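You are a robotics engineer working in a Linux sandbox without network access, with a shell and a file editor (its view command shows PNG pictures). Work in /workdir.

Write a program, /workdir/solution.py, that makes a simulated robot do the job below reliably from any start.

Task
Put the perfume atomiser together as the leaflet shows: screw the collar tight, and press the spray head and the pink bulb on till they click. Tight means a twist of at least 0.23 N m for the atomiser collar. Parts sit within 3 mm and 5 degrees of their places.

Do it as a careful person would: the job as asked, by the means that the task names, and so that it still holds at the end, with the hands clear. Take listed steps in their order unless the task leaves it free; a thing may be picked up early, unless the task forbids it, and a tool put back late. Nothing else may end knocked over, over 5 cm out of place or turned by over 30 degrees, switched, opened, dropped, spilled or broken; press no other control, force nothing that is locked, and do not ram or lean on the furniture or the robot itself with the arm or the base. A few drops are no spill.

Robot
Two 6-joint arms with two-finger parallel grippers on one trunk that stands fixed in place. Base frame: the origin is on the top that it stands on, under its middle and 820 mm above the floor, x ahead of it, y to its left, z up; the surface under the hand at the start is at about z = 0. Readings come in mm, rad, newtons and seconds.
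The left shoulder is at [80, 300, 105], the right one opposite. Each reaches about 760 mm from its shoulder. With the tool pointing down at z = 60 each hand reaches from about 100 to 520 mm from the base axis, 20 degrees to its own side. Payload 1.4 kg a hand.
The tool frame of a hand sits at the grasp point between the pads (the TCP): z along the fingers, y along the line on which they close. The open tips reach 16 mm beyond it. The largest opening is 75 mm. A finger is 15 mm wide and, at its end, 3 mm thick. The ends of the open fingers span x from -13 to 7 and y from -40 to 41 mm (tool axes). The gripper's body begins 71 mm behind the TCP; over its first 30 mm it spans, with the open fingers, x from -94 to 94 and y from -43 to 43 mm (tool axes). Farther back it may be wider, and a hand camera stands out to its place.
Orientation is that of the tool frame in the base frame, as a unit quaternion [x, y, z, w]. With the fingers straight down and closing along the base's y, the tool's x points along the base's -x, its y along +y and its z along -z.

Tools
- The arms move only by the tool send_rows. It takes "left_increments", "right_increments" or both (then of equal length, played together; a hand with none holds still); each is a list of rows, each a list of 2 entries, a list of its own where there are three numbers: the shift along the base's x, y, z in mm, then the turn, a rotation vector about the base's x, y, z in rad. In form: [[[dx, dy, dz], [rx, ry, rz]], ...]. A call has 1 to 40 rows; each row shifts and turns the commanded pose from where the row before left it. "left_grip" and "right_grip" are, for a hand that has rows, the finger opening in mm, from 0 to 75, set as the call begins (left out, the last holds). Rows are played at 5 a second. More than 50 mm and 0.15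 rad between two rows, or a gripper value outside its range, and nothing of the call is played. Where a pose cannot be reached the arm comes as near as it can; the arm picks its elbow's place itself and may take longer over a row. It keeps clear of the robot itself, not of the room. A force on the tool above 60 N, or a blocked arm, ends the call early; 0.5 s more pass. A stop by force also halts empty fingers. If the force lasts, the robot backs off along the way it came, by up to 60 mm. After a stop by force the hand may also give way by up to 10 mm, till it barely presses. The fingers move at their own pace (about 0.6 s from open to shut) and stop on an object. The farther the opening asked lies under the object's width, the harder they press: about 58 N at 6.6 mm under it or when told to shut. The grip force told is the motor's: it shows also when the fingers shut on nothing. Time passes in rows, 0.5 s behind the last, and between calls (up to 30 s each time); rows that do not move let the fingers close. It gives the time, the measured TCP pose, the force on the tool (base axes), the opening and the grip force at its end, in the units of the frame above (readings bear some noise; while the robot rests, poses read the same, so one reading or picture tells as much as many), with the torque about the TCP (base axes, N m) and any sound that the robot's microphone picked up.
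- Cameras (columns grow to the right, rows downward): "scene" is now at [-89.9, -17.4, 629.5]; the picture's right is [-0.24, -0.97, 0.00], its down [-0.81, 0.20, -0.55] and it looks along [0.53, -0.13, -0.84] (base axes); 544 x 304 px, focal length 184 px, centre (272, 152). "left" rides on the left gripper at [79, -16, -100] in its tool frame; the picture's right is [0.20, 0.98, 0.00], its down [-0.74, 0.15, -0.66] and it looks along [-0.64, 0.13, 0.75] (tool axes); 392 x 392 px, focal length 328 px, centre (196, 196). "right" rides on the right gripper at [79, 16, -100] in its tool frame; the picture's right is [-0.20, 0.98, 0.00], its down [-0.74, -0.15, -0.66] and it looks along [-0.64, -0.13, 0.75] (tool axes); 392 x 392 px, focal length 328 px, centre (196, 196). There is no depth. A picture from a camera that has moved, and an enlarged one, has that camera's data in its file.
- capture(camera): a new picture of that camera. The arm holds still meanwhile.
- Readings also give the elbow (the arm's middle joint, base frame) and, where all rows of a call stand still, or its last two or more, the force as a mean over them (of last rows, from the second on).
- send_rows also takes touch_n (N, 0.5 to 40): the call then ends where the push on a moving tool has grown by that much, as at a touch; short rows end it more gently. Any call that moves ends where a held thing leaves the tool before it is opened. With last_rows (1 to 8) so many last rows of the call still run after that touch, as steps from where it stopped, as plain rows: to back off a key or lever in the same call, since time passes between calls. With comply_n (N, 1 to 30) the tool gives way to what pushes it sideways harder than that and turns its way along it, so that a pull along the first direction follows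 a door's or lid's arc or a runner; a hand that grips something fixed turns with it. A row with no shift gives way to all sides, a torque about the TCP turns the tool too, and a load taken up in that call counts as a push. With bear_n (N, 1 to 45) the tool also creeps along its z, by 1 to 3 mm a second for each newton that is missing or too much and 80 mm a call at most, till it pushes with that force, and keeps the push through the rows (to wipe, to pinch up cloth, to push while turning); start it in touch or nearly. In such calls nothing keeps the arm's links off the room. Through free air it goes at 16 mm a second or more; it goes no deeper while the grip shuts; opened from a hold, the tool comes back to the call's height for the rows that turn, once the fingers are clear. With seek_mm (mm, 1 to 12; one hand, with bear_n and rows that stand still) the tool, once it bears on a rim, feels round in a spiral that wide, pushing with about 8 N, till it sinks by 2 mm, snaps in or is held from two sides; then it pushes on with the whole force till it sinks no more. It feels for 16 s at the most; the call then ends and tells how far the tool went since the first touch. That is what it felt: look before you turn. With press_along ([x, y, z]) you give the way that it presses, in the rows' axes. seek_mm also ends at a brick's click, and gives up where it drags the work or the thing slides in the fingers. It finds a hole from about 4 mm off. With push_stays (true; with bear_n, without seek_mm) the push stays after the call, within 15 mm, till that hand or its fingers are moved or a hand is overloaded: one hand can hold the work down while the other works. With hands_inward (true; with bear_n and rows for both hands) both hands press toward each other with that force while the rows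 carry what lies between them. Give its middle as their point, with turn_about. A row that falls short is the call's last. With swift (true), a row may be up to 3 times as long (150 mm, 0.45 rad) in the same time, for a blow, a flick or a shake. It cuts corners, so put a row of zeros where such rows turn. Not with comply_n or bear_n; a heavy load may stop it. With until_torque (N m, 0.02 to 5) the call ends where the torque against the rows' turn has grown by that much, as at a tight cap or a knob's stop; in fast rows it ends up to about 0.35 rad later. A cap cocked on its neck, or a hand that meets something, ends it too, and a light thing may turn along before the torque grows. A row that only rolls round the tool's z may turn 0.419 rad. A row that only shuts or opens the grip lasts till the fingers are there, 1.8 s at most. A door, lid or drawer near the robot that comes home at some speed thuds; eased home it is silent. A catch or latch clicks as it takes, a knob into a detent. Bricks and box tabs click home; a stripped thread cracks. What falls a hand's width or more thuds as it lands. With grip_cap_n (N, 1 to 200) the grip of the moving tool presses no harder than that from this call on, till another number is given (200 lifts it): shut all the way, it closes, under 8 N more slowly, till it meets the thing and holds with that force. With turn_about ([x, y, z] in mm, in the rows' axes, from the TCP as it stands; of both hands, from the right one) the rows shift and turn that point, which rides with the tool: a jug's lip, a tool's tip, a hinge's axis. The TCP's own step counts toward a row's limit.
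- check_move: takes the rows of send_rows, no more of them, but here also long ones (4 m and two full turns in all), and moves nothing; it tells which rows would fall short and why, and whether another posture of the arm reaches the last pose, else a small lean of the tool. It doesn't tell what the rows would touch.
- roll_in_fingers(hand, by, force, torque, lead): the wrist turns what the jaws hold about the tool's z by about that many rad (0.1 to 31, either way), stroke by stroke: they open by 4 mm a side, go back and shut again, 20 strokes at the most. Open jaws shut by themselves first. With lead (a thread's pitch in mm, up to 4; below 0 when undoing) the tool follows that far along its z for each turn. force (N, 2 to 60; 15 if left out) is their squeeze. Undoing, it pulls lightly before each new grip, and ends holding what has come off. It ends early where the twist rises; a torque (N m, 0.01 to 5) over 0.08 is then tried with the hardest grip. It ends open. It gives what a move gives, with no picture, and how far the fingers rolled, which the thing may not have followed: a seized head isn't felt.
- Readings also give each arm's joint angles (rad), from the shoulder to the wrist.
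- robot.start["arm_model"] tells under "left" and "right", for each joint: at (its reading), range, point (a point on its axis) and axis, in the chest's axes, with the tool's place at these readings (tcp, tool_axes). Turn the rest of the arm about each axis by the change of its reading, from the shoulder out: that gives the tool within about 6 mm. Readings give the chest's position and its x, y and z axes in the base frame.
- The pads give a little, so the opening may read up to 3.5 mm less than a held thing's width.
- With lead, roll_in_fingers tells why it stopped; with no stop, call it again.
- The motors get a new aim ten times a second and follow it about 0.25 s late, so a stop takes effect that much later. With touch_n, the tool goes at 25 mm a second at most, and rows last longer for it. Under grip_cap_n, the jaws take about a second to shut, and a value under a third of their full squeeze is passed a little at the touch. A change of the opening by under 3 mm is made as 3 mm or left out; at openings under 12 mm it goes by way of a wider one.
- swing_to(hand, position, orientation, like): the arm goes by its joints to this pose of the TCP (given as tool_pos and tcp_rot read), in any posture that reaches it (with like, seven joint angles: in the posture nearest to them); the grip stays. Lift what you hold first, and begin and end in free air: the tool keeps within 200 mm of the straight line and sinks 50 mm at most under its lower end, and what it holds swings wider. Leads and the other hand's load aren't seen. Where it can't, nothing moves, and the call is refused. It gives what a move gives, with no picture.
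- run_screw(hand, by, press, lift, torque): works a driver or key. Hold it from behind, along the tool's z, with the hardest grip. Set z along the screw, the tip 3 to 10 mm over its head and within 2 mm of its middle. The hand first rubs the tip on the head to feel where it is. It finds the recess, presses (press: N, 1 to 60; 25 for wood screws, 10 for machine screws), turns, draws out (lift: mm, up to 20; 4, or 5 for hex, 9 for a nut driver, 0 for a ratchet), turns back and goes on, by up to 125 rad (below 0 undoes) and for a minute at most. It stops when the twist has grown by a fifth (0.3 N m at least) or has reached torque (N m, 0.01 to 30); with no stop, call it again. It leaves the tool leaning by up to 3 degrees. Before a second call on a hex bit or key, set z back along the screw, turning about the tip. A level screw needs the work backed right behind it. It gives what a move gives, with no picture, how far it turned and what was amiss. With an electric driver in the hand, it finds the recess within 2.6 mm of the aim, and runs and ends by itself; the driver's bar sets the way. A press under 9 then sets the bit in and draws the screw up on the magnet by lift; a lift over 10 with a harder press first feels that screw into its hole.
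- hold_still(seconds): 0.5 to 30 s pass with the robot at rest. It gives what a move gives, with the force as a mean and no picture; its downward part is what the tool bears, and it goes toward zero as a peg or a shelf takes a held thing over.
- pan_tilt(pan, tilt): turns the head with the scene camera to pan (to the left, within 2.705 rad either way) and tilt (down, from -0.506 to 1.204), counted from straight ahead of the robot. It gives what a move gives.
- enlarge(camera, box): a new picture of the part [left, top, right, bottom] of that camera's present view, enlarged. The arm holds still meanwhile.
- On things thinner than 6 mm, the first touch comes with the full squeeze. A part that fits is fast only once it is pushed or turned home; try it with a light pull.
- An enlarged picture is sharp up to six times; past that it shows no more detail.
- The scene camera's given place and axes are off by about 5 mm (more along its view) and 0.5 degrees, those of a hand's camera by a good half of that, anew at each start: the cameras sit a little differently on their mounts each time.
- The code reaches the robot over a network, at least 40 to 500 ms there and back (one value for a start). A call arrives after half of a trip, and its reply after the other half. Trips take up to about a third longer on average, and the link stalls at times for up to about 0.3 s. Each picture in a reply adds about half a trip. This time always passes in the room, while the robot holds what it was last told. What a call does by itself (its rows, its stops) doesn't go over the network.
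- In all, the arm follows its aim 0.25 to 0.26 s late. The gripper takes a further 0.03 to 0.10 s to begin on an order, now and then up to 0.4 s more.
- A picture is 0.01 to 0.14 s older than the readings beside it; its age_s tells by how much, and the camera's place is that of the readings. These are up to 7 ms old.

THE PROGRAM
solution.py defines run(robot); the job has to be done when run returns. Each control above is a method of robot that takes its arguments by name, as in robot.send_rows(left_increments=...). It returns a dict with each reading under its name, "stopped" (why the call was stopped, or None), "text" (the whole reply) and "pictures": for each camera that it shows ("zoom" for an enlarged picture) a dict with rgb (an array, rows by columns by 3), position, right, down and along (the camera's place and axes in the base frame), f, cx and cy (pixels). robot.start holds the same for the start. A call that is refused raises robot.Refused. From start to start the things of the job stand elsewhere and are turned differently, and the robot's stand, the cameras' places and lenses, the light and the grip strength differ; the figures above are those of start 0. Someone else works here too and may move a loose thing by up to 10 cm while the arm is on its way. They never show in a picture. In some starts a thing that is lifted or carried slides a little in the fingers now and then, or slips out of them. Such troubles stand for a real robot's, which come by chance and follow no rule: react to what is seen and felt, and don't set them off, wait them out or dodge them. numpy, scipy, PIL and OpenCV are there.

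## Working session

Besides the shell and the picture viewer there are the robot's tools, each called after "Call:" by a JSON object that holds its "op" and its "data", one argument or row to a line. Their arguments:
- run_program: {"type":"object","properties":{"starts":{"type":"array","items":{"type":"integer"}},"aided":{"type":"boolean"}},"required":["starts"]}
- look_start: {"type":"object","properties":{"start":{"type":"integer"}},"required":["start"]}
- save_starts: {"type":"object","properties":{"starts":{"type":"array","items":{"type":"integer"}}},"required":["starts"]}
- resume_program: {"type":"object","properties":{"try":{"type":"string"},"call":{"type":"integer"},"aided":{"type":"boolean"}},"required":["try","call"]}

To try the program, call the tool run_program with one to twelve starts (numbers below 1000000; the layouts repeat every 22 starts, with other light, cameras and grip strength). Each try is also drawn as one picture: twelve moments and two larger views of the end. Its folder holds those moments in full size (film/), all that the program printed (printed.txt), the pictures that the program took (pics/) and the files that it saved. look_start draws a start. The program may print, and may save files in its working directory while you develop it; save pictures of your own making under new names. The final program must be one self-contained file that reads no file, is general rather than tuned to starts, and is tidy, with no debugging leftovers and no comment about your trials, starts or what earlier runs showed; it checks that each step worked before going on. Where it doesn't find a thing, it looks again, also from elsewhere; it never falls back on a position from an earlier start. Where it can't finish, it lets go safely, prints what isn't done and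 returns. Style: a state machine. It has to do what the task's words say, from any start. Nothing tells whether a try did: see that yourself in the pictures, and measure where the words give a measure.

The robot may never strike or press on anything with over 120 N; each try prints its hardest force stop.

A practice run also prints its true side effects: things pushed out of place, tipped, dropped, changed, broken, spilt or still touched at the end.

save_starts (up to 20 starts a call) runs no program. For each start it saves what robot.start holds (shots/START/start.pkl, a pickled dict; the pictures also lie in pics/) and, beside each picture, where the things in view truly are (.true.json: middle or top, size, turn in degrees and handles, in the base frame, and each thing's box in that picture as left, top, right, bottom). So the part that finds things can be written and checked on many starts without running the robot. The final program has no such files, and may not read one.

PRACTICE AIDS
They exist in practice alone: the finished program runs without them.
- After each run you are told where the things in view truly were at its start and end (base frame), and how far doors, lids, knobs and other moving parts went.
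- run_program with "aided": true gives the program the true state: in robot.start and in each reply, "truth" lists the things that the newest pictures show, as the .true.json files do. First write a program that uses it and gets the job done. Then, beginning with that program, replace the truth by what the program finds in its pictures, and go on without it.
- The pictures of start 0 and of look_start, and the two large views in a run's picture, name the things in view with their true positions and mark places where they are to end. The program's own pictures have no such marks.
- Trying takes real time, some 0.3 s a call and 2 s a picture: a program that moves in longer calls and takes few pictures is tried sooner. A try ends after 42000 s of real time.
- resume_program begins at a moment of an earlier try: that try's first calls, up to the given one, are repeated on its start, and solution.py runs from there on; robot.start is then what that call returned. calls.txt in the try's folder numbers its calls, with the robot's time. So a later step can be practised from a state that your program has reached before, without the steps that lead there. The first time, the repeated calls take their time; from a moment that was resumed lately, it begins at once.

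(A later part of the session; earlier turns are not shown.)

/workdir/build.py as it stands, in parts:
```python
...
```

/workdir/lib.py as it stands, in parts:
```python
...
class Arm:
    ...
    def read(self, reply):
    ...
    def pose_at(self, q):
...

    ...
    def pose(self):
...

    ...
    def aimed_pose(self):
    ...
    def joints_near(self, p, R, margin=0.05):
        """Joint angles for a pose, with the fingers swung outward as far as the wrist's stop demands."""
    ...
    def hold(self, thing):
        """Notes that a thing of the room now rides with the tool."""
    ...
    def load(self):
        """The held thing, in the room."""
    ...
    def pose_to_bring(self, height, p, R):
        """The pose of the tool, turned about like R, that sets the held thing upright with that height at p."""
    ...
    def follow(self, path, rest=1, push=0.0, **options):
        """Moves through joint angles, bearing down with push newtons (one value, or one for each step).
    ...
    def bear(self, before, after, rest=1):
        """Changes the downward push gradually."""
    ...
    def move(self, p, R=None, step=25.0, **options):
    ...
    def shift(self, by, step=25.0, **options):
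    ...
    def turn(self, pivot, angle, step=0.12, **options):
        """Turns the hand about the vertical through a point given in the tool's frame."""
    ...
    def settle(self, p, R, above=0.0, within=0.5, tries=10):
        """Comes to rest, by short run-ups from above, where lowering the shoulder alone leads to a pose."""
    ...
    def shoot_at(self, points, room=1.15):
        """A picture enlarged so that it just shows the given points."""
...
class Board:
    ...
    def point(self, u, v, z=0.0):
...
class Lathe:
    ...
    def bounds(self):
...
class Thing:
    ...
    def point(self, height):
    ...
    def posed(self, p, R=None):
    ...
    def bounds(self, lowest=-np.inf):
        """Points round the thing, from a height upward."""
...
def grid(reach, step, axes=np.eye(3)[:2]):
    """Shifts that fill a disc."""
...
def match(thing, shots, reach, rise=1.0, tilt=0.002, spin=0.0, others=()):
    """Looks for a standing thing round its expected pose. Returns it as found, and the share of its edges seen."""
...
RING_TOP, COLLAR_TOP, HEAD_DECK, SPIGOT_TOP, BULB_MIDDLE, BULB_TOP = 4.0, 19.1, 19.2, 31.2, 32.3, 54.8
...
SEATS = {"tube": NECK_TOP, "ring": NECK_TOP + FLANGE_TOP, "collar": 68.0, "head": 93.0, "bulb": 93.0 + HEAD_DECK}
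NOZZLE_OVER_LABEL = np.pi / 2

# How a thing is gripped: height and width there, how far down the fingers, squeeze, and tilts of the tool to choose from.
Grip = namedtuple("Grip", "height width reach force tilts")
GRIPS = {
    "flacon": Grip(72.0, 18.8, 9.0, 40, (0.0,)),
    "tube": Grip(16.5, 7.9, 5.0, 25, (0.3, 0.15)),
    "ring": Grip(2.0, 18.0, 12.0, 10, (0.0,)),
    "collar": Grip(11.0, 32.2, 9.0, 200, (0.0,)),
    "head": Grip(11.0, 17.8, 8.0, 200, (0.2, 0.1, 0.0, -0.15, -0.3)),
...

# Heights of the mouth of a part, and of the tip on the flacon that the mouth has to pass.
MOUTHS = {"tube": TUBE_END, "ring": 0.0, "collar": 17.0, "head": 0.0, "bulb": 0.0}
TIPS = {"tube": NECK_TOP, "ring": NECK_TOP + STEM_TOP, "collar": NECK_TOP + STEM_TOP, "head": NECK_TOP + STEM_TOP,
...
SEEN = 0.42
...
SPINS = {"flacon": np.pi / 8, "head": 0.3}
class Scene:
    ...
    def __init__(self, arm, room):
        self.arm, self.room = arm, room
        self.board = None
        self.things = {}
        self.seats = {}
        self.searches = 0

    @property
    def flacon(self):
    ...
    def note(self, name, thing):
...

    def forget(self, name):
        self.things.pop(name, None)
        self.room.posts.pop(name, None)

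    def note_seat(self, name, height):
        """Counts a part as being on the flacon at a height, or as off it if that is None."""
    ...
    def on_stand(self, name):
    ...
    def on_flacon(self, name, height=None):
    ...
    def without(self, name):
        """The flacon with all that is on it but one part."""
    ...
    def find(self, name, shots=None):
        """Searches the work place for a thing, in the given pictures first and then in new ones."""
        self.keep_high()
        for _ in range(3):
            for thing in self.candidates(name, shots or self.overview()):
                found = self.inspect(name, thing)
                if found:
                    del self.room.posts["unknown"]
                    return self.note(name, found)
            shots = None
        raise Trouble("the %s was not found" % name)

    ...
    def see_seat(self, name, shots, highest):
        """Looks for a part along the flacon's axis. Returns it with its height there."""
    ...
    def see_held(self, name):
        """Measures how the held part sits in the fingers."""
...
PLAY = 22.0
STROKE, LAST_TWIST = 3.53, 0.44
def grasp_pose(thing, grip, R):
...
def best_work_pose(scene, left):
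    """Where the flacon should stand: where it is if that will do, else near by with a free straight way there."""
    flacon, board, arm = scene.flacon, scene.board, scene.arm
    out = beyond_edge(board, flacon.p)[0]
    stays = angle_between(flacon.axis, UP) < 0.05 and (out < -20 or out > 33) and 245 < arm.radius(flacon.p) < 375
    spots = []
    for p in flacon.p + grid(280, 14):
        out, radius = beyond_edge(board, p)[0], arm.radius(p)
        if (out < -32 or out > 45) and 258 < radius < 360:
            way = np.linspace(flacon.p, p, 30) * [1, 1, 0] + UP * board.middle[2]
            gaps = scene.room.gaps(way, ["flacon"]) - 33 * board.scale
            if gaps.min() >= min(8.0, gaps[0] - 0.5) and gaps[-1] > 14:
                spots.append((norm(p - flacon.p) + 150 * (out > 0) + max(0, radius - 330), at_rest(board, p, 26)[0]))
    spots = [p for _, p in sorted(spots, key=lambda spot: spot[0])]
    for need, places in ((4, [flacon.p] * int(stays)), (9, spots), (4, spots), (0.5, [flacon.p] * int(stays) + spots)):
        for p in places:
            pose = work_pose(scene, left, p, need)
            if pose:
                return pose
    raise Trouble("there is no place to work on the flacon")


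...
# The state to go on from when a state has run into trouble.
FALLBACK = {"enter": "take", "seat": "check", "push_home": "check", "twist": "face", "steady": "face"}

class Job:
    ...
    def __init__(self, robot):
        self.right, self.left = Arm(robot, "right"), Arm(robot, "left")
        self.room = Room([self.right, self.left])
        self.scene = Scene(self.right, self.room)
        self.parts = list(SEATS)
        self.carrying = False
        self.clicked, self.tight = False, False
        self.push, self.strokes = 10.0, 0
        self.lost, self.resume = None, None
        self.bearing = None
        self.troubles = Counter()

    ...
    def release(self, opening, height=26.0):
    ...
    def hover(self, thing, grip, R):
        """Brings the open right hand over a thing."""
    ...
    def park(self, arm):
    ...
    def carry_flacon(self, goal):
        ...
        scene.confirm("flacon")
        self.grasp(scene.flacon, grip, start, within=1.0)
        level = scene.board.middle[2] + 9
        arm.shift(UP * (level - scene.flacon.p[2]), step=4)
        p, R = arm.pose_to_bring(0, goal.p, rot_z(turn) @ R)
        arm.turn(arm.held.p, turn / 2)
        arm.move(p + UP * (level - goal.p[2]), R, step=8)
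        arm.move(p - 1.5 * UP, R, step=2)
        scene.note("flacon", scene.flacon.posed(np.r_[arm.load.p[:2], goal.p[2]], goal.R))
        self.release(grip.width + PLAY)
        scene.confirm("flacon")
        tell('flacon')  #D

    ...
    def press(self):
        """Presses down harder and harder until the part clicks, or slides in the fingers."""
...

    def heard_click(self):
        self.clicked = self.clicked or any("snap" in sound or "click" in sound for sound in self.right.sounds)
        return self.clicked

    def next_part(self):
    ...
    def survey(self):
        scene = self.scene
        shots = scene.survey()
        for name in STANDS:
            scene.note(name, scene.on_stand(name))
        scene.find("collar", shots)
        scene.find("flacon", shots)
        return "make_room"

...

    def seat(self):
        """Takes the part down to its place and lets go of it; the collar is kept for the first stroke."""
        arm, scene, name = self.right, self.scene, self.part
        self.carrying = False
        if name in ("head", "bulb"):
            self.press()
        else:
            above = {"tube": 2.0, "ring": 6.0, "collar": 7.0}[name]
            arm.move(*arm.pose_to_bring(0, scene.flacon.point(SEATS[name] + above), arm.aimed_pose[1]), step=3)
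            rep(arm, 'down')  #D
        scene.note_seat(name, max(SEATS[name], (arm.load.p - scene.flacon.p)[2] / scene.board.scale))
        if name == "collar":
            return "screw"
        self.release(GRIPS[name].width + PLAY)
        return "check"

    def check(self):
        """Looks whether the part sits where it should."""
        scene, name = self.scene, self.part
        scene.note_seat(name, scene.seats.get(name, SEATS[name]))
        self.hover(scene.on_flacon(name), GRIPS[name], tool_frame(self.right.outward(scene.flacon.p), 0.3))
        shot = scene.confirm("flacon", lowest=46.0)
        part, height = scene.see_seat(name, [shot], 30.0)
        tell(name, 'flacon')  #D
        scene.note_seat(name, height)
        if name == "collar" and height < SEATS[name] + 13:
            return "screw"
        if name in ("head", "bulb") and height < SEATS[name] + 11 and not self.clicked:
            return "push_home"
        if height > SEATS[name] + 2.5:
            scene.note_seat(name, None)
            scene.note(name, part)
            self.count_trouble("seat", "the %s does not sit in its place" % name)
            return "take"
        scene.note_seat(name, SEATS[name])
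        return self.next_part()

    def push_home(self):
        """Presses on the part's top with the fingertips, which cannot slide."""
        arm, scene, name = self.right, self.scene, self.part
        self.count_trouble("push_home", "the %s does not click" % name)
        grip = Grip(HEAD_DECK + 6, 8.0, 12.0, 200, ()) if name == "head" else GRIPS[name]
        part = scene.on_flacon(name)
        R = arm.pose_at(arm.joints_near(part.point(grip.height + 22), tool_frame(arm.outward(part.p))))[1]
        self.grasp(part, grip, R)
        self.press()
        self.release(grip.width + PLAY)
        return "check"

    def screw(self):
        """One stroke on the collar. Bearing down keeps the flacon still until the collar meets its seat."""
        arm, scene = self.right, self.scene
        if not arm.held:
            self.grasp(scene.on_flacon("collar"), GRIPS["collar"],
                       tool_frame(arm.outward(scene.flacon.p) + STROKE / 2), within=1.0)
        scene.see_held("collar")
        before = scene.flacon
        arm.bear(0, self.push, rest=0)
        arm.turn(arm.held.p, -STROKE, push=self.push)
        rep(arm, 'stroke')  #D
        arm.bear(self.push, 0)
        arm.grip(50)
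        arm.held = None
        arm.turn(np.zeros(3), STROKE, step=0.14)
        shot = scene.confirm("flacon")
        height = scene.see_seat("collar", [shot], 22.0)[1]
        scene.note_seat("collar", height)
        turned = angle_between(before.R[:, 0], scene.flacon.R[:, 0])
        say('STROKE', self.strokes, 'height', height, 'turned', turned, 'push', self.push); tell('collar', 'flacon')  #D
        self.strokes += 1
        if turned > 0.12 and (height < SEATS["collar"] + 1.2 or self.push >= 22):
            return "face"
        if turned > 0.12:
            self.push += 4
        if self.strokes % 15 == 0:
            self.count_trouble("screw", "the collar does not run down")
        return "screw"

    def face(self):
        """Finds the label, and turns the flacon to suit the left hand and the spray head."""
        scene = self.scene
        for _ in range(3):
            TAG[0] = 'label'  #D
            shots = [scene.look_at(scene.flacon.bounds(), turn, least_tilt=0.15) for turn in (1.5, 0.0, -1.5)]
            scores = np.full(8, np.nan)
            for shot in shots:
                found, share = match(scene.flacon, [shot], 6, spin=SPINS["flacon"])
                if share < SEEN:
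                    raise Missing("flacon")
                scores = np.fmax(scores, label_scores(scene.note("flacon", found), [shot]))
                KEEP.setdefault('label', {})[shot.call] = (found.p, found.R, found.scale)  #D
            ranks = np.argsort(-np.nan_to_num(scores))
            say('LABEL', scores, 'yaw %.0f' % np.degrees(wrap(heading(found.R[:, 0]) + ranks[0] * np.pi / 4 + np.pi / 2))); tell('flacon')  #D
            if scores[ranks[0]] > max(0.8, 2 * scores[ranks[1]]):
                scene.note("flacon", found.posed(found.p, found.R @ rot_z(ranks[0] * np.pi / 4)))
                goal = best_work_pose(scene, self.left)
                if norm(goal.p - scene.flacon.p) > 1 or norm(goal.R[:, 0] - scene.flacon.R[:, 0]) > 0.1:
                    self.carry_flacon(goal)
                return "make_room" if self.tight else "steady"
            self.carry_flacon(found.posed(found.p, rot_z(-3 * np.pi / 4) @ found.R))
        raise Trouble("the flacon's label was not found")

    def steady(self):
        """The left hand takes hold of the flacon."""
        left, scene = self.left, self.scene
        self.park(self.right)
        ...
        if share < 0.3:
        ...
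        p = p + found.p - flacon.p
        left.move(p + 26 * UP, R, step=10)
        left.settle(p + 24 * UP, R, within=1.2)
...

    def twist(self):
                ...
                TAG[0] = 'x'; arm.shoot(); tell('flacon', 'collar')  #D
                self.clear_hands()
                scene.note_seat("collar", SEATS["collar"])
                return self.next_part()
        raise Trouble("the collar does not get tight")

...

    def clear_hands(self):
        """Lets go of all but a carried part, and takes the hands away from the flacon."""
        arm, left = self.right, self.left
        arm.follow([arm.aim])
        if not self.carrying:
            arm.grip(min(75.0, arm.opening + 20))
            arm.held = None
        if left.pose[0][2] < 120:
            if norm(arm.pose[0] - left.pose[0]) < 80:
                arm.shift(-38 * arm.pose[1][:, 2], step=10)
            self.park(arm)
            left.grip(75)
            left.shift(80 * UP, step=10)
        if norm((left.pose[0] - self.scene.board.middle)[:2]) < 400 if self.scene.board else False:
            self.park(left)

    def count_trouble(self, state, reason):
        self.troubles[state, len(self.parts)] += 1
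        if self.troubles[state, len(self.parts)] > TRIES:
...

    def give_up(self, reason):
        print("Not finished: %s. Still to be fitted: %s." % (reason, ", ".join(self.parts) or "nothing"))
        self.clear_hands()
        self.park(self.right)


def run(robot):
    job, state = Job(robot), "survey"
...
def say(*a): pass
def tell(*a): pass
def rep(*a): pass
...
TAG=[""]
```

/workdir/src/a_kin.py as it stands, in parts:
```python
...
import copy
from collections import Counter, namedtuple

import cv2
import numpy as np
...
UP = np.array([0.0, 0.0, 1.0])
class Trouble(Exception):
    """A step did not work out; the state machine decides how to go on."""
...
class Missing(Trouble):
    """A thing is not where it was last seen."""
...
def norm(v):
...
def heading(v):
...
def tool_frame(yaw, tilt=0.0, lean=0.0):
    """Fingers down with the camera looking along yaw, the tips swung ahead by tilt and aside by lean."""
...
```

```bash
cd /workdir && python3 - <<'EOF'
import re
def sub(path, old, new, n=1):
    s=open(path).read(); assert s.count(old)>=1, (path, old[:60]); assert n==0 or s.count(old)==n, (s.count(old), old[:60]); open(path,'w').write(s.replace(old,new))
open('ed.py','w').write('''def sub(path, old, new, n=1):
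    import glob
    path=glob.glob('src/%s*.py'%path)[0] if not path.endswith('.py') else path
    s=open(path).read(); assert s.count(old)>=1, (path, old[:60]); assert n==0 or s.count(old)==n, (s.count(old), old[:60]); open(path,'w').write(s.replace(old,new))
def put(path, name, new):
    """replace a def (method or function) by name"""
    import glob,re
    path=glob.glob('src/%s*.py'%path)[0]
    s=open(path).read(); m=list(re.finditer(r'^( *)def %s\\(.*\\n(?:(?:\\1 .*)?\\n)*'%name, s, re.M)); assert len(m)==1,(name,len(m))
    m=m[0]; old=m.group(0); tail=old[len(old.rstrip('\\n')):]
    open(path,'w').write(s[:m.start()]+(new.strip('\\n')+tail if new else '')+s[m.end():])
''')
from ed import *
sub('j','''        self.seats = {}
''','''        self.seats = {}
        self.levels = {}
''')
sub('j','''    def forget(self, name):''','''    def place(self, name, thing):
        """Notes a thing at a new place. The level that it stands on anchors all later looks at it."""
        self.levels[name] = thing.p[2]
        return self.note(name, thing)

    def forget(self, name):''')
sub('j','return self.note(name, found)','return self.place(name, found)')
put('j','confirm','''
    def confirm(self, name, reach=9.0, rise=0.5, lowest=-15.0, loose=None):
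        """Fits a thing to one picture from where the hand is, but for a loose part on it. Returns the picture."""
        TAG[0] = 'see ' + name  #D
        thing = self.things[name]
        shot = self.arm.shoot_at(np.vstack([thing.bounds(lowest) + shift for shift in grid(reach / 2, reach / 2)]), 1.1)
        others = [self.arm.load] if self.arm.held else []
        if loose:
            thing, others = self.without(loose), [self.on_flacon(loose)]
        thing = thing.posed(np.r_[thing.p[:2], self.levels[name]])
        found, share = match(thing, [shot], reach, rise, spin=SPINS.get(name, 0.0), others=others)
        say('see', name, found.p, found.p - thing.p, 'yaw %.1f' % np.degrees(heading(found.R[:, 0])), share)  #D
        if share < SEEN:
            raise Missing(name)
        self.note(name, self.things[name].posed(found.p, found.R))
        return shot
''')
sub('k_2','scene.note(name, scene.on_stand(name))','scene.place(name, scene.on_stand(name))')
sub('k_2','scene.note("flacon", scene.flacon.posed(np.r_[arm.load','scene.place("flacon", scene.flacon.posed(np.r_[arm.load')
put('k_2','seat','''
    def seat(self):
        """Takes the part down to its place and lets go of it. The collar gets its first stroke."""
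        arm, scene, name = self.right, self.scene, self.part
        self.carrying = False
        scene.note_seat(name, SEATS[name] + THREAD * (name == "collar"))
        if name in PUSHES:
            self.press()
        else:
            above = {"tube": 2.0, "ring": 6.0, "collar": THREAD}[name]
            arm.move(*arm.pose_to_bring(0, scene.flacon.point(SEATS[name] + above), arm.aimed_pose[1]), step=3)
            rep(arm, 'down')  #D
        if name == "collar":
            self.stroke(STROKE)
        self.release(GRIPS[name].width + PLAY)
        return "check"
''')
put('k_2','check','''
    def check(self):
        """Looks how far the part is above its seat, and decides what it needs."""
        scene, name = self.scene, self.part
        outward = self.right.outward(scene.flacon.p)
        R = tool_frame(outward + STROKE / 2) if name == "collar" else tool_frame(outward, 0.3)
        self.hover(scene.on_flacon(name), GRIPS[name], R)
        before = scene.seats[name]
        part, height = scene.see_seat(name, [scene.confirm("flacon", 16.0, loose=name)], 30.0)
        tell(name, 'flacon')  #D
        gap = height - SEATS[name]
        scene.note_seat(name, height)
        if name == "collar" and gap < THREAD + 6 and not self.tight:
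            stuck = before - height < 0.4 * self.turned * LEAD
            self.push += 4 * stuck
            return "face" if gap < (1.5 if stuck else 0.3) or self.push > 22 else "screw"
        if name in PUSHES and gap < 11 and not self.heard_click():
            return "push_home"
        if gap > 2.5:
            scene.note_seat(name, None)
            scene.place(name, part)
            self.count_trouble("seat", "the %s does not sit in its place" % name)
            return "take"
        scene.note_seat(name, SEATS[name])
        return self.next_part()
''')
put('k_2','push_home','''
    def push_home(self):
        """Presses on the part from above with the fingertips, which cannot slide past it."""
        arm, scene, name = self.right, self.scene, self.part
        self.count_trouble("push_home", "the %s does not click" % name)
        part, grip = scene.on_flacon(name), PUSHES[name]
        R = tool_frame(arm.outward(part.p))
        R = arm.pose_at(arm.joints_near(part.point(grip.height + grip.reach + 10), R))[1]
        self.approach(part, grip, R)
        arm.grip(grip.width * part.scale)
        arm.hold(part)
        self.press()
        self.release(grip.width + PLAY)
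        return "check"
''')
put('k_2','screw','''
    def screw(self):
        """Runs the collar down by one more stroke, which ends just past where it should meet its seat."""
        arm, scene = self.right, self.scene
        self.grasp(scene.on_flacon("collar"), GRIPS["collar"], tool_frame(arm.outward(scene.flacon.p) + STROKE / 2), 1.0)
        scene.see_held("collar")
        self.stroke(min(STROKE, (scene.seats["collar"] - SEATS["collar"]) / LEAD + 0.5))
        self.release(GRIPS["collar"].width + PLAY)
        return "check"
''')
put('k_2','grasp','''
    def approach(self, thing, grip, R, within=0.7):
        """Lowers the open right hand round a thing that it hovers over."""
        p, R = grasp_pose(thing, grip, R)
        self.right.move(p + 6 * UP, R, step=10)
        self.right.settle(p, R, within=within)

    def grasp(self, thing, grip, R, within=0.7):
        arm = self.right
        self.approach(thing, grip, R, within)
        arm.grip(0, grip.force)
        arm.hold(thing)
        rep(arm, 'gripped')  #D
        if not -4.5 < arm.opening - grip.width * thing.scale < 1.5:
            raise Trouble("the fingers did not close on the part")
''')
sub('k_2','''    def heard_click(self):''','''    def stroke(self, angle):
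        """Turns the held collar. Bearing down keeps the flacon still until the collar meets its seat."""
        arm, self.turned = self.right, angle
        arm.bear(0, self.push, rest=0)
        arm.turn(arm.held.p, -angle, push=self.push)
        rep(arm, 'STROKE %.2f push %d' % (angle, self.push))  #D
        arm.bear(self.push, 0)

    def heard_click(self):''')
sub('k_2','self.push, self.strokes = 10.0, 0','self.push, self.turned = 10.0, 0.0')
sub('k_2','''        self.carrying = False
        self.clicked''','''        self.carrying, self.steadying = False, False
        self.clicked''')
sub('k_2','''                self.clear_hands()
                scene.note_seat("collar", SEATS["collar"])
                return self.next_part()''','''                self.clear_hands()
                return "check"''')
sub('k_2','''        left.move(p + 26 * UP, R, step=10)''','''        self.steadying = True
        left.move(p + 26 * UP, R, step=10)''')
put('k_2','clear_hands','''
    def clear_hands(self):
        """Lets go of all but a carried part, and takes the left hand away."""
        arm, left = self.right, self.left
        arm.follow([arm.aim])
        if not self.carrying:
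            arm.grip(min(75.0, arm.opening + 20))
            arm.held = None
        if self.steadying:
            if norm(arm.pose[0] - left.pose[0]) < 80:
                arm.shift(-38 * arm.pose[1][:, 2], step=10)
            self.park(arm)
            left.grip(75)
            left.shift(80 * UP, step=10)
            self.steadying = False
        if left.pose[0][1] < 200:
            self.park(left)
''')
sub('k_2','''FALLBACK = {"enter": "take", "seat": "check", "push_home": "check", "twist": "face", "steady": "face"}''','''FALLBACK = {"enter": "take", "seat": "check", "push_home": "check", "screw": "check", "twist": "face", "steady": "face"}''')
sub('k_2','return "make_room" if self.tight else "steady"','return "check" if self.tight else "steady"')
put('k_2','give_up','''
    def give_up(self, reason):
        print("Not finished: %s. Still to be fitted: %s." % (reason, ", ".join(self.parts) or "nothing"))
        with suppress(Trouble, self.right.robot.Refused):
            self.clear_hands()
            self.park(self.right)
''')
sub('a','from collections import Counter, namedtuple\n','from collections import Counter, namedtuple\nfrom contextlib import suppress\n')
sub('f','''
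# Heights of the mouth''','''
# How the fingertips bear on the parts that click home.
PUSHES = {"head": Grip(HEAD_DECK + 6, 0.0, 12.0, 200, ()), "bulb": Grip(BULB_MIDDLE, 30.0, 31.0, 200, ())}

# Heights of the mouth''')
sub('f','NOZZLE_OVER_LABEL = np.pi / 2\n','NOZZLE_OVER_LABEL = np.pi / 2\nTHREAD, LEAD = 7.0, 2.0 / (2 * np.pi)\n')
sub('k_1','((4, [flacon.p] * int(stays)), (9, spots), (4, spots),','((2, [flacon.p] * int(stays)), (9, spots), (5, spots),')
EOF
python3 - <<'EOF'
import pickle,glob,numpy as np
for i in range(22):
    s=pickle.load(open('/workdir/shots/%d/start.pkl'%i,'rb')); print(i, np.round(s['left_tool_pos']), np.round(s['right_tool_pos']), end=' | ')
EOF
cd /workdir; python3 build.py; nproc
```

```text
0 [397. 299. 133.] [ 158. -539.  127.] | 1 [398. 294. 121.] [ 398. -295.  127.] | 2 [398. 293. 130.] [ 398. -294.  122.] | 3 [398. 295. 114.] [ 398. -294.  121.] | 4 [401. 295. 126.] [ 398. -294.  122.] | 5 [398. 294. 114.] [ 398. -294.  121.] | 6 [397. 295. 150.] [ 398. -294.  122.] | 7 [421. 288. 120.] [ 398. -296.  122.] | 8 [398. 294. 129.] [ 397. -295.  131.] | 9 [397. 293. 133.] [ 398. -294.  122.] | 10 [403. 294. 119.] [ 398. -294.  122.] | 11 [398. 294. 114.] [ 398. -295.  122.] | 12 [398. 294. 114.] [ 397. -295.  122.] | 13 [397. 293. 114.] [ 398. -295.  121.] | 14 [400. 294. 125.] [ 398. -294.  122.] | 15 [398. 294. 113.] [ 398. -295.  121.] | 16 [236. 461. 115.] [ 398. -295.  121.] | 17 [398. 297. 113.] [ 398. -294.  121.] | 18 [398. 294. 133.] [ 398. -294.  122.] | 19 [397. 293. 133.] [ 398. -295.  121.] | 20 [398. 294. 113.] [ 398. -295.  122.] | 21 [397. 293. 114.] [ 398. -294.  122.] | 2
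```

```bash
cd /workdir && python3 - <<'EOF'
from ed import *
sub('k_2','return "check" if self.tight else "steady"','return "take" if self.part != "collar" else "check" if self.tight else "steady"')
EOF
python3 build.py
```

```text
(no output)
```

Call:
{"op": "run_program", "data": {
  "starts": [2,3,4,5],
  "aided": true
}}

```text
start 2: the program ran to its end; ended at 1594 s after 668 calls; force stops 0; side effects: atomiser leaflet is still touched; picture: runs/034_start2/film.png
truly, at the start (base frame, mm): cut glass flacon middle [343.0, -34.0, 43.0], turned 150.0 degrees; atomiser collar middle [254.0, -235.0, 12.0], turned 2.0 degrees; atomiser bulb middle [351.0, -366.0, 41.0], turned -80.0 degrees; roller heater lid middle [459.0, 280.0, 95.0], turned to -0.0 degrees (shut 0.0, open 95.0); roller heater middle [459.0, 280.0, 29.0], turned -80.0 degrees; roller heater switch middle [403.0, 194.0, 22.0], turned to -0.0 degrees (shut 0.0, open 50.0); atomiser parts board middle [331.0, -214.0, 30.0], turned -80.0 degrees; hot roller middle [279.0, 356.0, 24.0], turned 100.0 degrees; hair dryer cord middle [482.0, 432.0, 49.0]; hair dryer middle [270.0, 263.0, 30.0], turned -80.0 degrees; roller heater cord middle [562.0, 373.0, 76.0]; curling wand cord middle [585.0, -370.0, 43.0]; toothbrush charger middle [588.0, -322.0, 11.0], turned -80.0 degrees; rechargeable cell middle [443.0, -480.0, 2.0], turned -60.0 degrees; ultrasonic cleaner lid middle [399.0, 518.0, 93.0], turned to -0.0 degrees (shut 0.0, open 100.0); roller heater plug middle [579.0, 366.0, 254.0], turned -80.0 degrees
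truly, at the end (base frame, mm): cut glass flacon middle [279.0, -87.0, 43.0], turned -66.0 degrees; dip tube middle [279.0, -87.0, 66.0], turned 74.0 degrees; atomiser collar middle [279.0, -87.0, 82.0], turned -137.0 degrees; spray head middle [272.0, -89.0, 113.0], turned -70.0 degrees; atomiser bulb middle [523.0, -387.0, 12.0], turned 148.0 degrees; curling wand switch middle [339.0, -496.0, 38.0], turned to -0.0 degrees (shut 0.0, open 50.0); hot roller middle [279.0, 356.0, 24.0], turned 100.0 degrees; hair dryer middle [270.0, 263.0, 30.0], turned -80.0 degrees; ultrasonic cleaner lid middle [399.0, 518.0, 93.0], turned to -0.0 degrees (shut 0.0, open 100.0); curling wand middle [360.0, -594.0, 12.0], turned -80.0 degrees; ultrasonic cleaner middle [395.0, 518.0, 41.0], turned -80.0 degrees; roller heater lid middle [459.0, 280.0, 95.0], turned to -0.0 degrees (shut 0.0, open 95.0); rechargeable cell middle [443.0, -480.0, 2.0], turned -60.0 degrees; hair dryer cord middle [482.0, 432.0, 49.0]; atomiser leaflet middle [153.0, 658.0, 127.0], turned -88.0 degrees; atomiser parts board middle [331.0, -214.0, 30.0], turned -80.0 degrees
truly, parts that move: roller heater lid turns from 0 (shut) to 95 (open) degrees: -0 at the start, -0 to -0 on the way, -0 at the end; roller heater switch turns from 0 (shut) to 50 (open) degrees: -0 at the start, -0 to -0 on the way, -0 at the end; ultrasonic cleaner lid turns from 0 (shut) to 100 (open) degrees: -0 at the start, -0 to -0 on the way, -0 at the end; curling wand switch turns from 0 (shut) to 50 (open) degrees: -0 at the start, -0 to -0 on the way, -0 at the end; hair dryer switch turns from 0 (shut) to 50 (open) degrees: -0 at the start, -0 to -0 on the way, -0 at the end; cleaner start button slides from 0 (shut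) to 3 (open) mm: -0 at the start, -0 to -0 on the way, -0 at the end; wax heat dial turns from 0 (shut) to 140 (open) degrees: 0 at the start, 0 to 0 on the way, 0 at the end; roller drawer slides from 0 (shut) to 240 (open) mm: 33.2 at the start, 33.2 to 33.2 on the way, 33.2 at the end
Not finished: the bulb was not found. Still to be fitted: bulb.

start 3: the program ran to its end; ended at 921 s after 450 calls; force stops 0; side effects: none; picture: runs/034_start3/film.png
truly, at the start (base frame, mm): cut glass flacon middle [288.0, -25.0, 41.0], turned -153.0 degrees; atomiser collar middle [227.0, -268.0, 16.0], turned 90.0 degrees; spray head middle [257.0, -318.0, 32.0], turned -97.0 degrees; atomiser bulb middle [282.0, -388.0, 44.0], turned -97.0 degrees; hair dryer switch middle [380.0, 267.0, 46.0], turned to -0.0 degrees (shut 0.0, open 50.0); hot roller middle [391.0, 323.0, 29.0], turned 86.0 degrees; hair dryer middle [361.0, 235.0, 35.0], turned -94.0 degrees; nail lamp button middle [537.0, -283.0, 108.0], slid to -0.0 (shut 0.0, open 3.0); atomiser parts board middle [304.0, -244.0, 33.0], turned -97.0 degrees; cleaner start button middle [471.0, 408.0, 24.0], slid to -0.0 (shut 0.0, open 3.0); roller heater lid middle [548.0, 208.0, 100.0], turned to -0.0 degrees (shut 0.0, open 95.0); nail lamp middle [520.0, -226.0, 51.0], turned -94.0 degrees; roller heater middle [549.0, 208.0, 34.0], turned -94.0 degrees; toothbrush charger middle [533.0, -408.0, 16.0], turned -94.0 degrees; curling wand cord middle [520.0, -453.0, 48.0]; hair dryer cord middle [606.0, 350.0, 54.0]
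truly, at the end (base frame, mm): cut glass flacon middle [250.0, -113.0, 45.0], turned -158.0 degrees; dip tube middle [250.0, -114.0, 68.0], turned -87.0 degrees; atomiser collar middle [250.0, -113.0, 83.0], turned -67.0 degrees; spray head middle [248.0, -108.0, 112.0], turned -159.0 degrees; atomiser bulb middle [250.0, -113.0, 144.0], turned -30.0 degrees; curling wand switch middle [250.0, -519.0, 43.0], turned to -0.0 degrees (shut 0.0, open 50.0); curling wand middle [249.0, -619.0, 17.0], turned -94.0 degrees; rechargeable cell middle [355.0, -527.0, 7.0], turned -74.0 degrees; hot roller middle [391.0, 323.0, 29.0], turned 86.0 degrees; hair dryer middle [361.0, 235.0, 35.0], turned -94.0 degrees; atomiser leaflet middle [356.0, 609.0, 131.0], turned -97.0 degrees; atomiser parts board middle [305.0, -245.0, 33.0], turned -97.0 degrees; lavender oil bottle pump middle [352.0, -711.0, 156.0], slid to -0.0 (shut 0.0, open 14.0); curling wand cord middle [520.0, -453.0, 48.0]; lavender oil bottle middle [358.0, -712.0, 65.0], turned -94.0 degrees; battery charger middle [492.0, -545.0, 13.0], turned -94.0 degrees
truly, parts that move: hair dryer switch turns from 0 (shut) to 50 (open) degrees: -0 at the start, -0 to -0 on the way, -0 at the end; nail lamp button slides from 0 (shut) to 3 (open) mm: -0 at the start, -0 to -0 on the way, -0 at the end; cleaner start button slides from 0 (shut) to 3 (open) mm: -0 at the start, -0 to -0 on the way, -0 at the end; roller heater lid turns from 0 (shut) to 95 (open) degrees: -0 at the start, -0 to -0 on the way, -0 at the end; curling wand switch turns from 0 (shut) to 50 (open) degrees: -0 at the start, -0 to -0 on the way, -0 at the end; roller heater switch turns from 0 (shut) to 50 (open) degrees: -0 at the start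, -0 to -0 on the way, -0 at the end; wax heat dial turns from 0 (shut) to 140 (open) degrees: 0 at the start, 0 to 0 on the way, 0 at the end; wide middle drawer slides from 0 (shut) to 240 (open) mm: 0 at the start, 0 to 0 on the way, 0 at the end
The atomiser is put together.

start 4: the program ran to its end; ended at 832 s after 406 calls; force stops 0; side effects: none; picture: runs/034_start4/film.png
truly, at the start (base frame, mm): cut glass flacon middle [291.0, -146.0, 49.0], turned -153.0 degrees; atomiser collar middle [370.0, 58.0, 17.0], turned -150.0 degrees; atomiser bulb middle [379.0, -271.0, 47.0], turned -76.0 degrees; roller heater switch middle [422.0, 276.0, 27.0], turned to -0.0 degrees (shut 0.0, open 50.0); roller heater lid middle [476.0, 363.0, 100.0], turned to -0.0 degrees (shut 0.0, open 95.0); roller heater middle [477.0, 363.0, 34.0], turned -79.0 degrees; rechargeable cell middle [476.0, -397.0, 7.0], turned -59.0 degrees; hair dryer middle [288.0, 342.0, 34.0], turned -79.0 degrees; hot roller middle [295.0, 435.0, 29.0], turned 101.0 degrees; curling wand middle [396.0, -513.0, 17.0], turned -79.0 degrees; wax warmer middle [510.0, 140.0, 36.0], turned -79.0 degrees; atomiser parts board middle [346.0, -116.0, 36.0], turned -76.0 degrees; curling wand cord middle [616.0, -284.0, 48.0]; wax warmer cord middle [623.0, 234.0, 82.0]; sprung minus contact middle [600.0, -383.0, 23.0], slid to -0.0 (shut 0.0, open 4.0); roller heater cord middle [578.0, 458.0, 80.0]
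truly, at the end (base frame, mm): cut glass flacon middle [292.0, -144.0, 49.0], turned -35.0 degrees; dip tube middle [292.0, -144.0, 73.0], turned 14.0 degrees; atomiser collar middle [292.0, -144.0, 90.0], turned 136.0 degrees; spray head middle [288.0, -149.0, 122.0], turned -36.0 degrees; atomiser bulb middle [293.0, -142.0, 156.0], turned -47.0 degrees; hair dryer middle [288.0, 342.0, 34.0], turned -79.0 degrees; hot roller middle [295.0, 435.0, 29.0], turned 101.0 degrees; curling wand switch middle [372.0, -416.0, 43.0], turned to -0.0 degrees (shut 0.0, open 50.0); curling wand middle [396.0, -513.0, 17.0], turned -79.0 degrees; roller heater lid middle [476.0, 363.0, 100.0], turned to -0.0 degrees (shut 0.0, open 95.0); rose face cloth middle [224.0, -687.0, 1.0], its own corners [[358.0, -799.0, 1.0], [339.0, -561.0, 1.0], [98.0, -579.0, 1.0], [117.0, -817.0, 1.0]], 100% lying open; roller heater middle [477.0, 363.0, 34.0], turned -79.0 degrees; roller drawer middle [172.0, -381.0, -123.0], slid to 0.0 (shut 0.0, open 240.0); rechargeable cell middle [476.0, -397.0, 7.0], turned -59.0 degrees; atomiser leaflet middle [194.0, 686.0, 131.0], turned -79.0 degrees; hair dryer cord middle [496.0, 515.0, 54.0]
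truly, parts that move: roller heater switch turns from 0 (shut) to 50 (open) degrees: -0 at the start, -0 to -0 on the way, -0 at the end; roller heater lid turns from 0 (shut) to 95 (open) degrees: -0 at the start, -0 to -0 on the way, -0 at the end; sprung minus contact slides from 0 (shut) to 4 (open) mm: -0 at the start, -0 to -0 on the way, -0 at the end; curling wand switch turns from 0 (shut) to 50 (open) degrees: -0 at the start, -0 to -0 on the way, -0 at the end; wax heat dial turns from 0 (shut) to 140 (open) degrees: 0 at the start, 0 to 0 on the way, 0 at the end; hair dryer switch turns from 0 (shut) to 50 (open) degrees: -0 at the start, -0 to -0 on the way, -0 at the end; nail lamp button slides from 0 (shut) to 3 (open) mm: -0 at the start, -0 to -0 on the way, -0 at the end; roller drawer slides from 0 (shut) to 240 (open) mm: 0 at the start, 0 to 0 on the way, 0 at the end
The atomiser is put together.

start 5: the program ran to its end; ended at 209 s after 75 calls; force stops 0; side effects: none; picture: runs/034_start5/film.png
truly, at the start (base frame, mm): cut glass flacon middle [285.0, -150.0, 35.0], turned -9.0 degrees; dip tube middle [335.0, -83.0, 42.0], turned -97.0 degrees; atomiser collar middle [352.0, 22.0, 5.0], turned -142.0 degrees; atomiser bulb middle [279.0, -298.0, 34.0], turned -97.0 degrees; hair dryer switch middle [397.0, 359.0, 38.0], turned to -0.0 degrees (shut 0.0, open 50.0); hair dryer middle [378.0, 327.0, 27.0], turned -95.0 degrees; hot roller middle [409.0, 415.0, 21.0], turned 85.0 degrees; curling wand cord middle [526.0, -364.0, 40.0]; roller heater lid middle [565.0, 297.0, 92.0], turned to -0.0 degrees (shut 0.0, open 95.0); toothbrush charger middle [540.0, -318.0, 8.0], turned -95.0 degrees; rechargeable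 cell middle [360.0, -435.0, -1.0], turned -75.0 degrees; roller heater middle [565.0, 297.0, 26.0], turned -95.0 degrees; atomiser parts board middle [302.0, -160.0, 24.0], turned -97.0 degrees; sprung minus contact middle [483.0, -454.0, 15.0], slid to -0.0 (shut 0.0, open 4.0); curling wand switch middle [255.0, -425.0, 35.0], turned to -0.0 degrees (shut 0.0, open 50.0); battery charger middle [496.0, -455.0, 5.0], turned -95.0 degrees
truly, at the end (base frame, mm): cut glass flacon middle [335.0, -178.0, 35.0], turned -9.0 degrees; dip tube middle [335.0, -83.0, 42.0], turned -97.0 degrees; atomiser collar middle [352.0, 22.0, 5.0], turned -142.0 degrees; atomiser bulb middle [279.0, -298.0, 34.0], turned -97.0 degrees; hair dryer switch middle [397.0, 359.0, 38.0], turned to -0.0 degrees (shut 0.0, open 50.0); hair dryer middle [378.0, 327.0, 27.0], turned -95.0 degrees; curling wand switch middle [255.0, -425.0, 35.0], turned to -0.0 degrees (shut 0.0, open 50.0); hot roller middle [409.0, 415.0, 21.0], turned 85.0 degrees; roller heater lid middle [565.0, 297.0, 92.0], turned to -0.0 degrees (shut 0.0, open 95.0); curling wand middle [252.0, -525.0, 9.0], turned -95.0 degrees; roller heater middle [565.0, 297.0, 26.0], turned -95.0 degrees; rechargeable cell middle [360.0, -435.0, -1.0], turned -75.0 degrees; lavender oil bottle pump middle [353.0, -619.0, 148.0], slid to -0.0 (shut 0.0, open 14.0); wax heat dial middle [449.0, 81.0, 31.0], turned to 0.0 degrees (shut 0.0, open 140.0); lavender oil bottle middle [359.0, -619.0, 57.0], turned -95.0 degrees; wax warmer middle [537.0, 73.0, 28.0], turned -95.0 degrees
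truly, parts that move: hair dryer switch turns from 0 (shut) to 50 (open) degrees: -0 at the start, -0 to -0 on the way, -0 at the end; roller heater lid turns from 0 (shut) to 95 (open) degrees: -0 at the start, -0 to -0 on the way, -0 at the end; sprung minus contact slides from 0 (shut) to 4 (open) mm: -0 at the start, -0 to -0 on the way, -0 at the end; curling wand switch turns from 0 (shut) to 50 (open) degrees: -0 at the start, -0 to -0 on the way, -0 at the end; wax heat dial turns from 0 (shut) to 140 (open) degrees: 0 at the start, 0 to 0 on the way, 0 at the end; ultrasonic cleaner lid turns from 0 (shut) to 100 (open) degrees: -0 at the start, -0 to -0 on the way, -0 at the end; roller heater switch turns from 0 (shut) to 50 (open) degrees: -0 at the start, -0 to -0 on the way, -0 at the end; nail lamp button slides from 0 (shut) to 3 (open) mm: -0 at the start, -0 to -0 on the way, -0 at the end
Not finished: there is no place to work on the flacon. Still to be fitted: tube, ring, collar, head, bulb.
```

```bash
cd /workdir; for s in 2 3 4 5; do echo == $s; W=150 ./sy 034_start$s | grep -E "ENTRY|TROUBLE|LABEL|EVENT|^\[[0-9]*\] seat|carry|left cal|left hover|GIVE" | cut -c1-130; done
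```

```text
== 2
[40] carry [347.83 -35.41 -1.69] to [305.83 -77.41 -0.43] turn 0 ease 12.00
[86] ENTRY tube 0 0 depth 5.51
[92] seat tube 0.22 0.79
[111] ENTRY ring 0 0 depth 6.87
[117] seat ring 1.33 0.85
[143] ENTRY collar 0 0 depth 4.62
[153] seat collar 5.05 0.93
[166] seat collar 4.04 0.94
[181] seat collar 2.95 0.94
[194] seat collar 1.57 0.95
[207] seat collar 0.48 0.96
[219] seat collar -0.07 0.97
[225] LABEL [ nan nan nan -0.01 0.08 0.21 -0.18 -1.37] yaw -55
[225] carry [297.2 -85.27 -0.14] to [297.2 -85.27 -0.14] turn -2.36 ease 12.00
[248] LABEL [-0.36 3.83 -0.87 nan nan nan -0.78 -0.06] yaw -4
[248] carry [294.19 -85.14 -0.89] to [294.19 -85.14 -0.89] turn -1.14 ease 12.00
[271] left cal 0.34 [-0.66 1.59 7.36 -1.87 -2.3 43.29] [ 64.16 302.05 105.67] [-1.81 1.92 -0.51] 0.61
[273] left hover 3.07 [-0.37 0.33 0.53] 0.57
[300] EVENT None stopped in row 12 (left hand): the held thing left the tool; the commanded pose is now the measured one
[300] TROUBLE twist ['collar'] Trouble('a move was stopped: stopped in row 12 (left hand): the held thing left the tool; the comma
[313] LABEL [ 1.74 -1.65 -0.09 nan nan nan nan -0.05] yaw -81
[313] carry [294.05 -83.73 -0.55] to [294.05 -83.73 -0.55] turn 0.26 ease 12.00
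[331] seat collar -0.12 0.96
[352] ENTRY head 0 0 depth 6.10
[357] EVENT snap None
[363] seat head 0.36 0.45
[383] ENTRY bulb 0 0 depth 5.03
[396] seat bulb 2.79 0.68
[415] seat bulb -0.31 0.37
[415] TROUBLE check ['bulb'] Missing('the bulb is not where it was expected') 
[465] TROUBLE search ['bulb'] Trouble('the bulb was not found') Traceback (most recent call last):
[515] TROUBLE search ['bulb'] Trouble('the bulb was not found') Traceback (most recent call last):
[518] EVENT thud None
[565] TROUBLE search ['bulb'] Trouble('the bulb was not found') Traceback (most recent call last):
[615] TROUBLE search ['bulb'] Trouble('the bulb was not found') Traceback (most recent call last):
[665] TROUBLE search ['bulb'] Trouble('the bulb was not found') Traceback (most recent call last):
[665] GIVE UP getattr(job, state)()
== 3
[40] carry [279.27 -26.04 3.23] to [279.27 -82.04 7.15] turn 0 ease 11.87
[75] ENTRY tube 0 0 depth 14.63
[81] seat tube 0.62 0.84
[103] ENTRY ring 0 0 depth 12.47
[109] seat ring 0.71 0.96
[132] ENTRY collar 0 0 depth 4.48
[142] seat collar 5.76 0.97
[155] seat collar 4.83 0.95
[169] seat collar 4.13 0.98
[184] seat collar 2.81 0.97
[198] seat collar 2.13 0.98
[211] seat collar 0.96 0.96
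[224] seat collar 0.28 0.97
[230] LABEL [-1.06 nan nan nan 0.77 -0.08 -0.56 -0.47] yaw -144
[230] carry [238.62 -95.29 7.68] to [238.62 -95.29 7.68] turn -2.36 ease 12.00
[252] LABEL [ 0.05 -0.56 -0.19 -1.99 nan nan nan -1.3 ] yaw -93
[252] carry [240.53 -98.73 6.95] to [240.53 -98.73 6.95] turn -2.36 ease 12.00
[273] LABEL [ nan nan -0.77 -0.03 -1.23 -0.21 -0.56 nan] yaw 129
[273] carry [ 241.2 -101.05 7.05] to [ 241.2 -101.05 7.05] turn -2.36 ease 12.00
[287] TROUBLE face ['collar'] Trouble("the flacon's label was not found") Traceback (most recent call last):
[296] LABEL [-0.14 6.89 nan nan nan 1.08 0.04 -0.09] yaw 37
[296] carry [ 243.11 -103.11 7.34] to [ 243.11 -103.11 7.34] turn 2.89 ease 12.00
[319] left cal 0.45 [ 20.57 -0.11 -0.02 49.82 -15.24 27.67] [ 52.06 299.96 104.14] [-0.74 1.11 -1.4 ] 0.56
[321] left hover 12 [-0.19 -2.67 0.48] 0.48
[352] EVENT None stopped in row 12 (left hand): the held thing left the tool; the commanded pose is now the measured one
[352] TROUBLE twist ['collar'] Trouble('a move was stopped: stopped in row 12 (left hand): the held thing left the tool; the comma
[365] LABEL [ 5.38 -0.07 -0.33 1.05 -0.91 nan nan nan] yaw -148
[365] carry [ 243.3 -107.39 7.53] to [ 243.3 -107.39 7.53] turn -0.17 ease 12.00
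[381] seat collar -0.32 0.95
[404] ENTRY head 0 0 depth 5.98
[408] EVENT snap None
[414] seat head -0.43 0.79
[435] ENTRY bulb 0 0 depth 8.21
[443] EVENT snap None
[449] seat bulb 1.03 0.79
== 4
[59] ENTRY tube 0 0 depth 6.04
[65] seat tube 0.34 0.81
[85] ENTRY ring 0 0 depth 5.18
[91] seat ring 1.10 0.85
[113] ENTRY collar 0 0 depth 4.93
[123] seat collar 6.12 0.94
[136] seat collar 4.62 0.96
[150] seat collar 3.43 0.96
[163] seat collar 2.36 0.93
[177] seat collar 1.61 0.95
[190] seat collar 0.58 0.95
[202] seat collar 0.51 0.93
[208] LABEL [ nan nan -0.3 -0.04 -0.51 -0.14 -0.47 nan] yaw 108
[208] carry [ 283.79 -144.7 6.05] to [ 283.79 -144.7 6.05] turn -2.36 ease 12.00
[229] LABEL [ 4.57 0.13 nan nan nan -0.31 -0.08 -0.01] yaw -24
[229] carry [ 284.33 -147.45 5.8 ] to [ 284.33 -147.45 5.8 ] turn -0.19 ease 12.00
[252] left cal 0.27 [ 16.89 2.26 1.32 -45.79 -24.96 1.25] [ 40.75 300.86 105.91] [-2.04 1.32 -0.16] 0.53
[254] left hover 12 [-1.22 -0.43 -0.1 ] 0.55
[280] EVENT None stopped in row 17 (left hand): the held thing left the tool; the commanded pose is now the measured one
[280] TROUBLE twist ['collar'] Trouble('a move was stopped: stopped in row 17 (left hand): the held thing left the tool; the comma
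[293] TROUBLE face ['collar'] Missing('the flacon is not where it was expected') 
[317] LABEL [ nan nan nan -0.04 -0.25 5.34 -0.38 nan] yaw -46
[317] carry [ 295.33 -140.44 5.64] to [ 295.33 -140.44 5.64] turn 0.18 ease 12.00
[334] seat collar 0.01 0.93
[355] ENTRY head 0 0 depth 6.32
[360] EVENT snap None
[366] seat head -0.34 0.55
[388] ENTRY bulb 0 0 depth 5.82
[399] EVENT snap None
[405] seat bulb 0.87 0.51
== 5
[64] TROUBLE make_room ['tube'] Trouble('there is no place to work on the flacon') Traceback (most recent call last):
[66] TROUBLE make_room ['tube'] Trouble('there is no place to work on the flacon') Traceback (most recent call last):
[68] TROUBLE make_room ['tube'] Trouble('there is no place to work on the flacon') Traceback (most recent call last):
[70] TROUBLE make_room ['tube'] Trouble('there is no place to work on the flacon') Traceback (most recent call last):
[72] TROUBLE make_room ['tube'] Trouble('there is no place to work on the flacon') Traceback (most recent call last):
[72] GIVE UP ine 1634, in make_room
```

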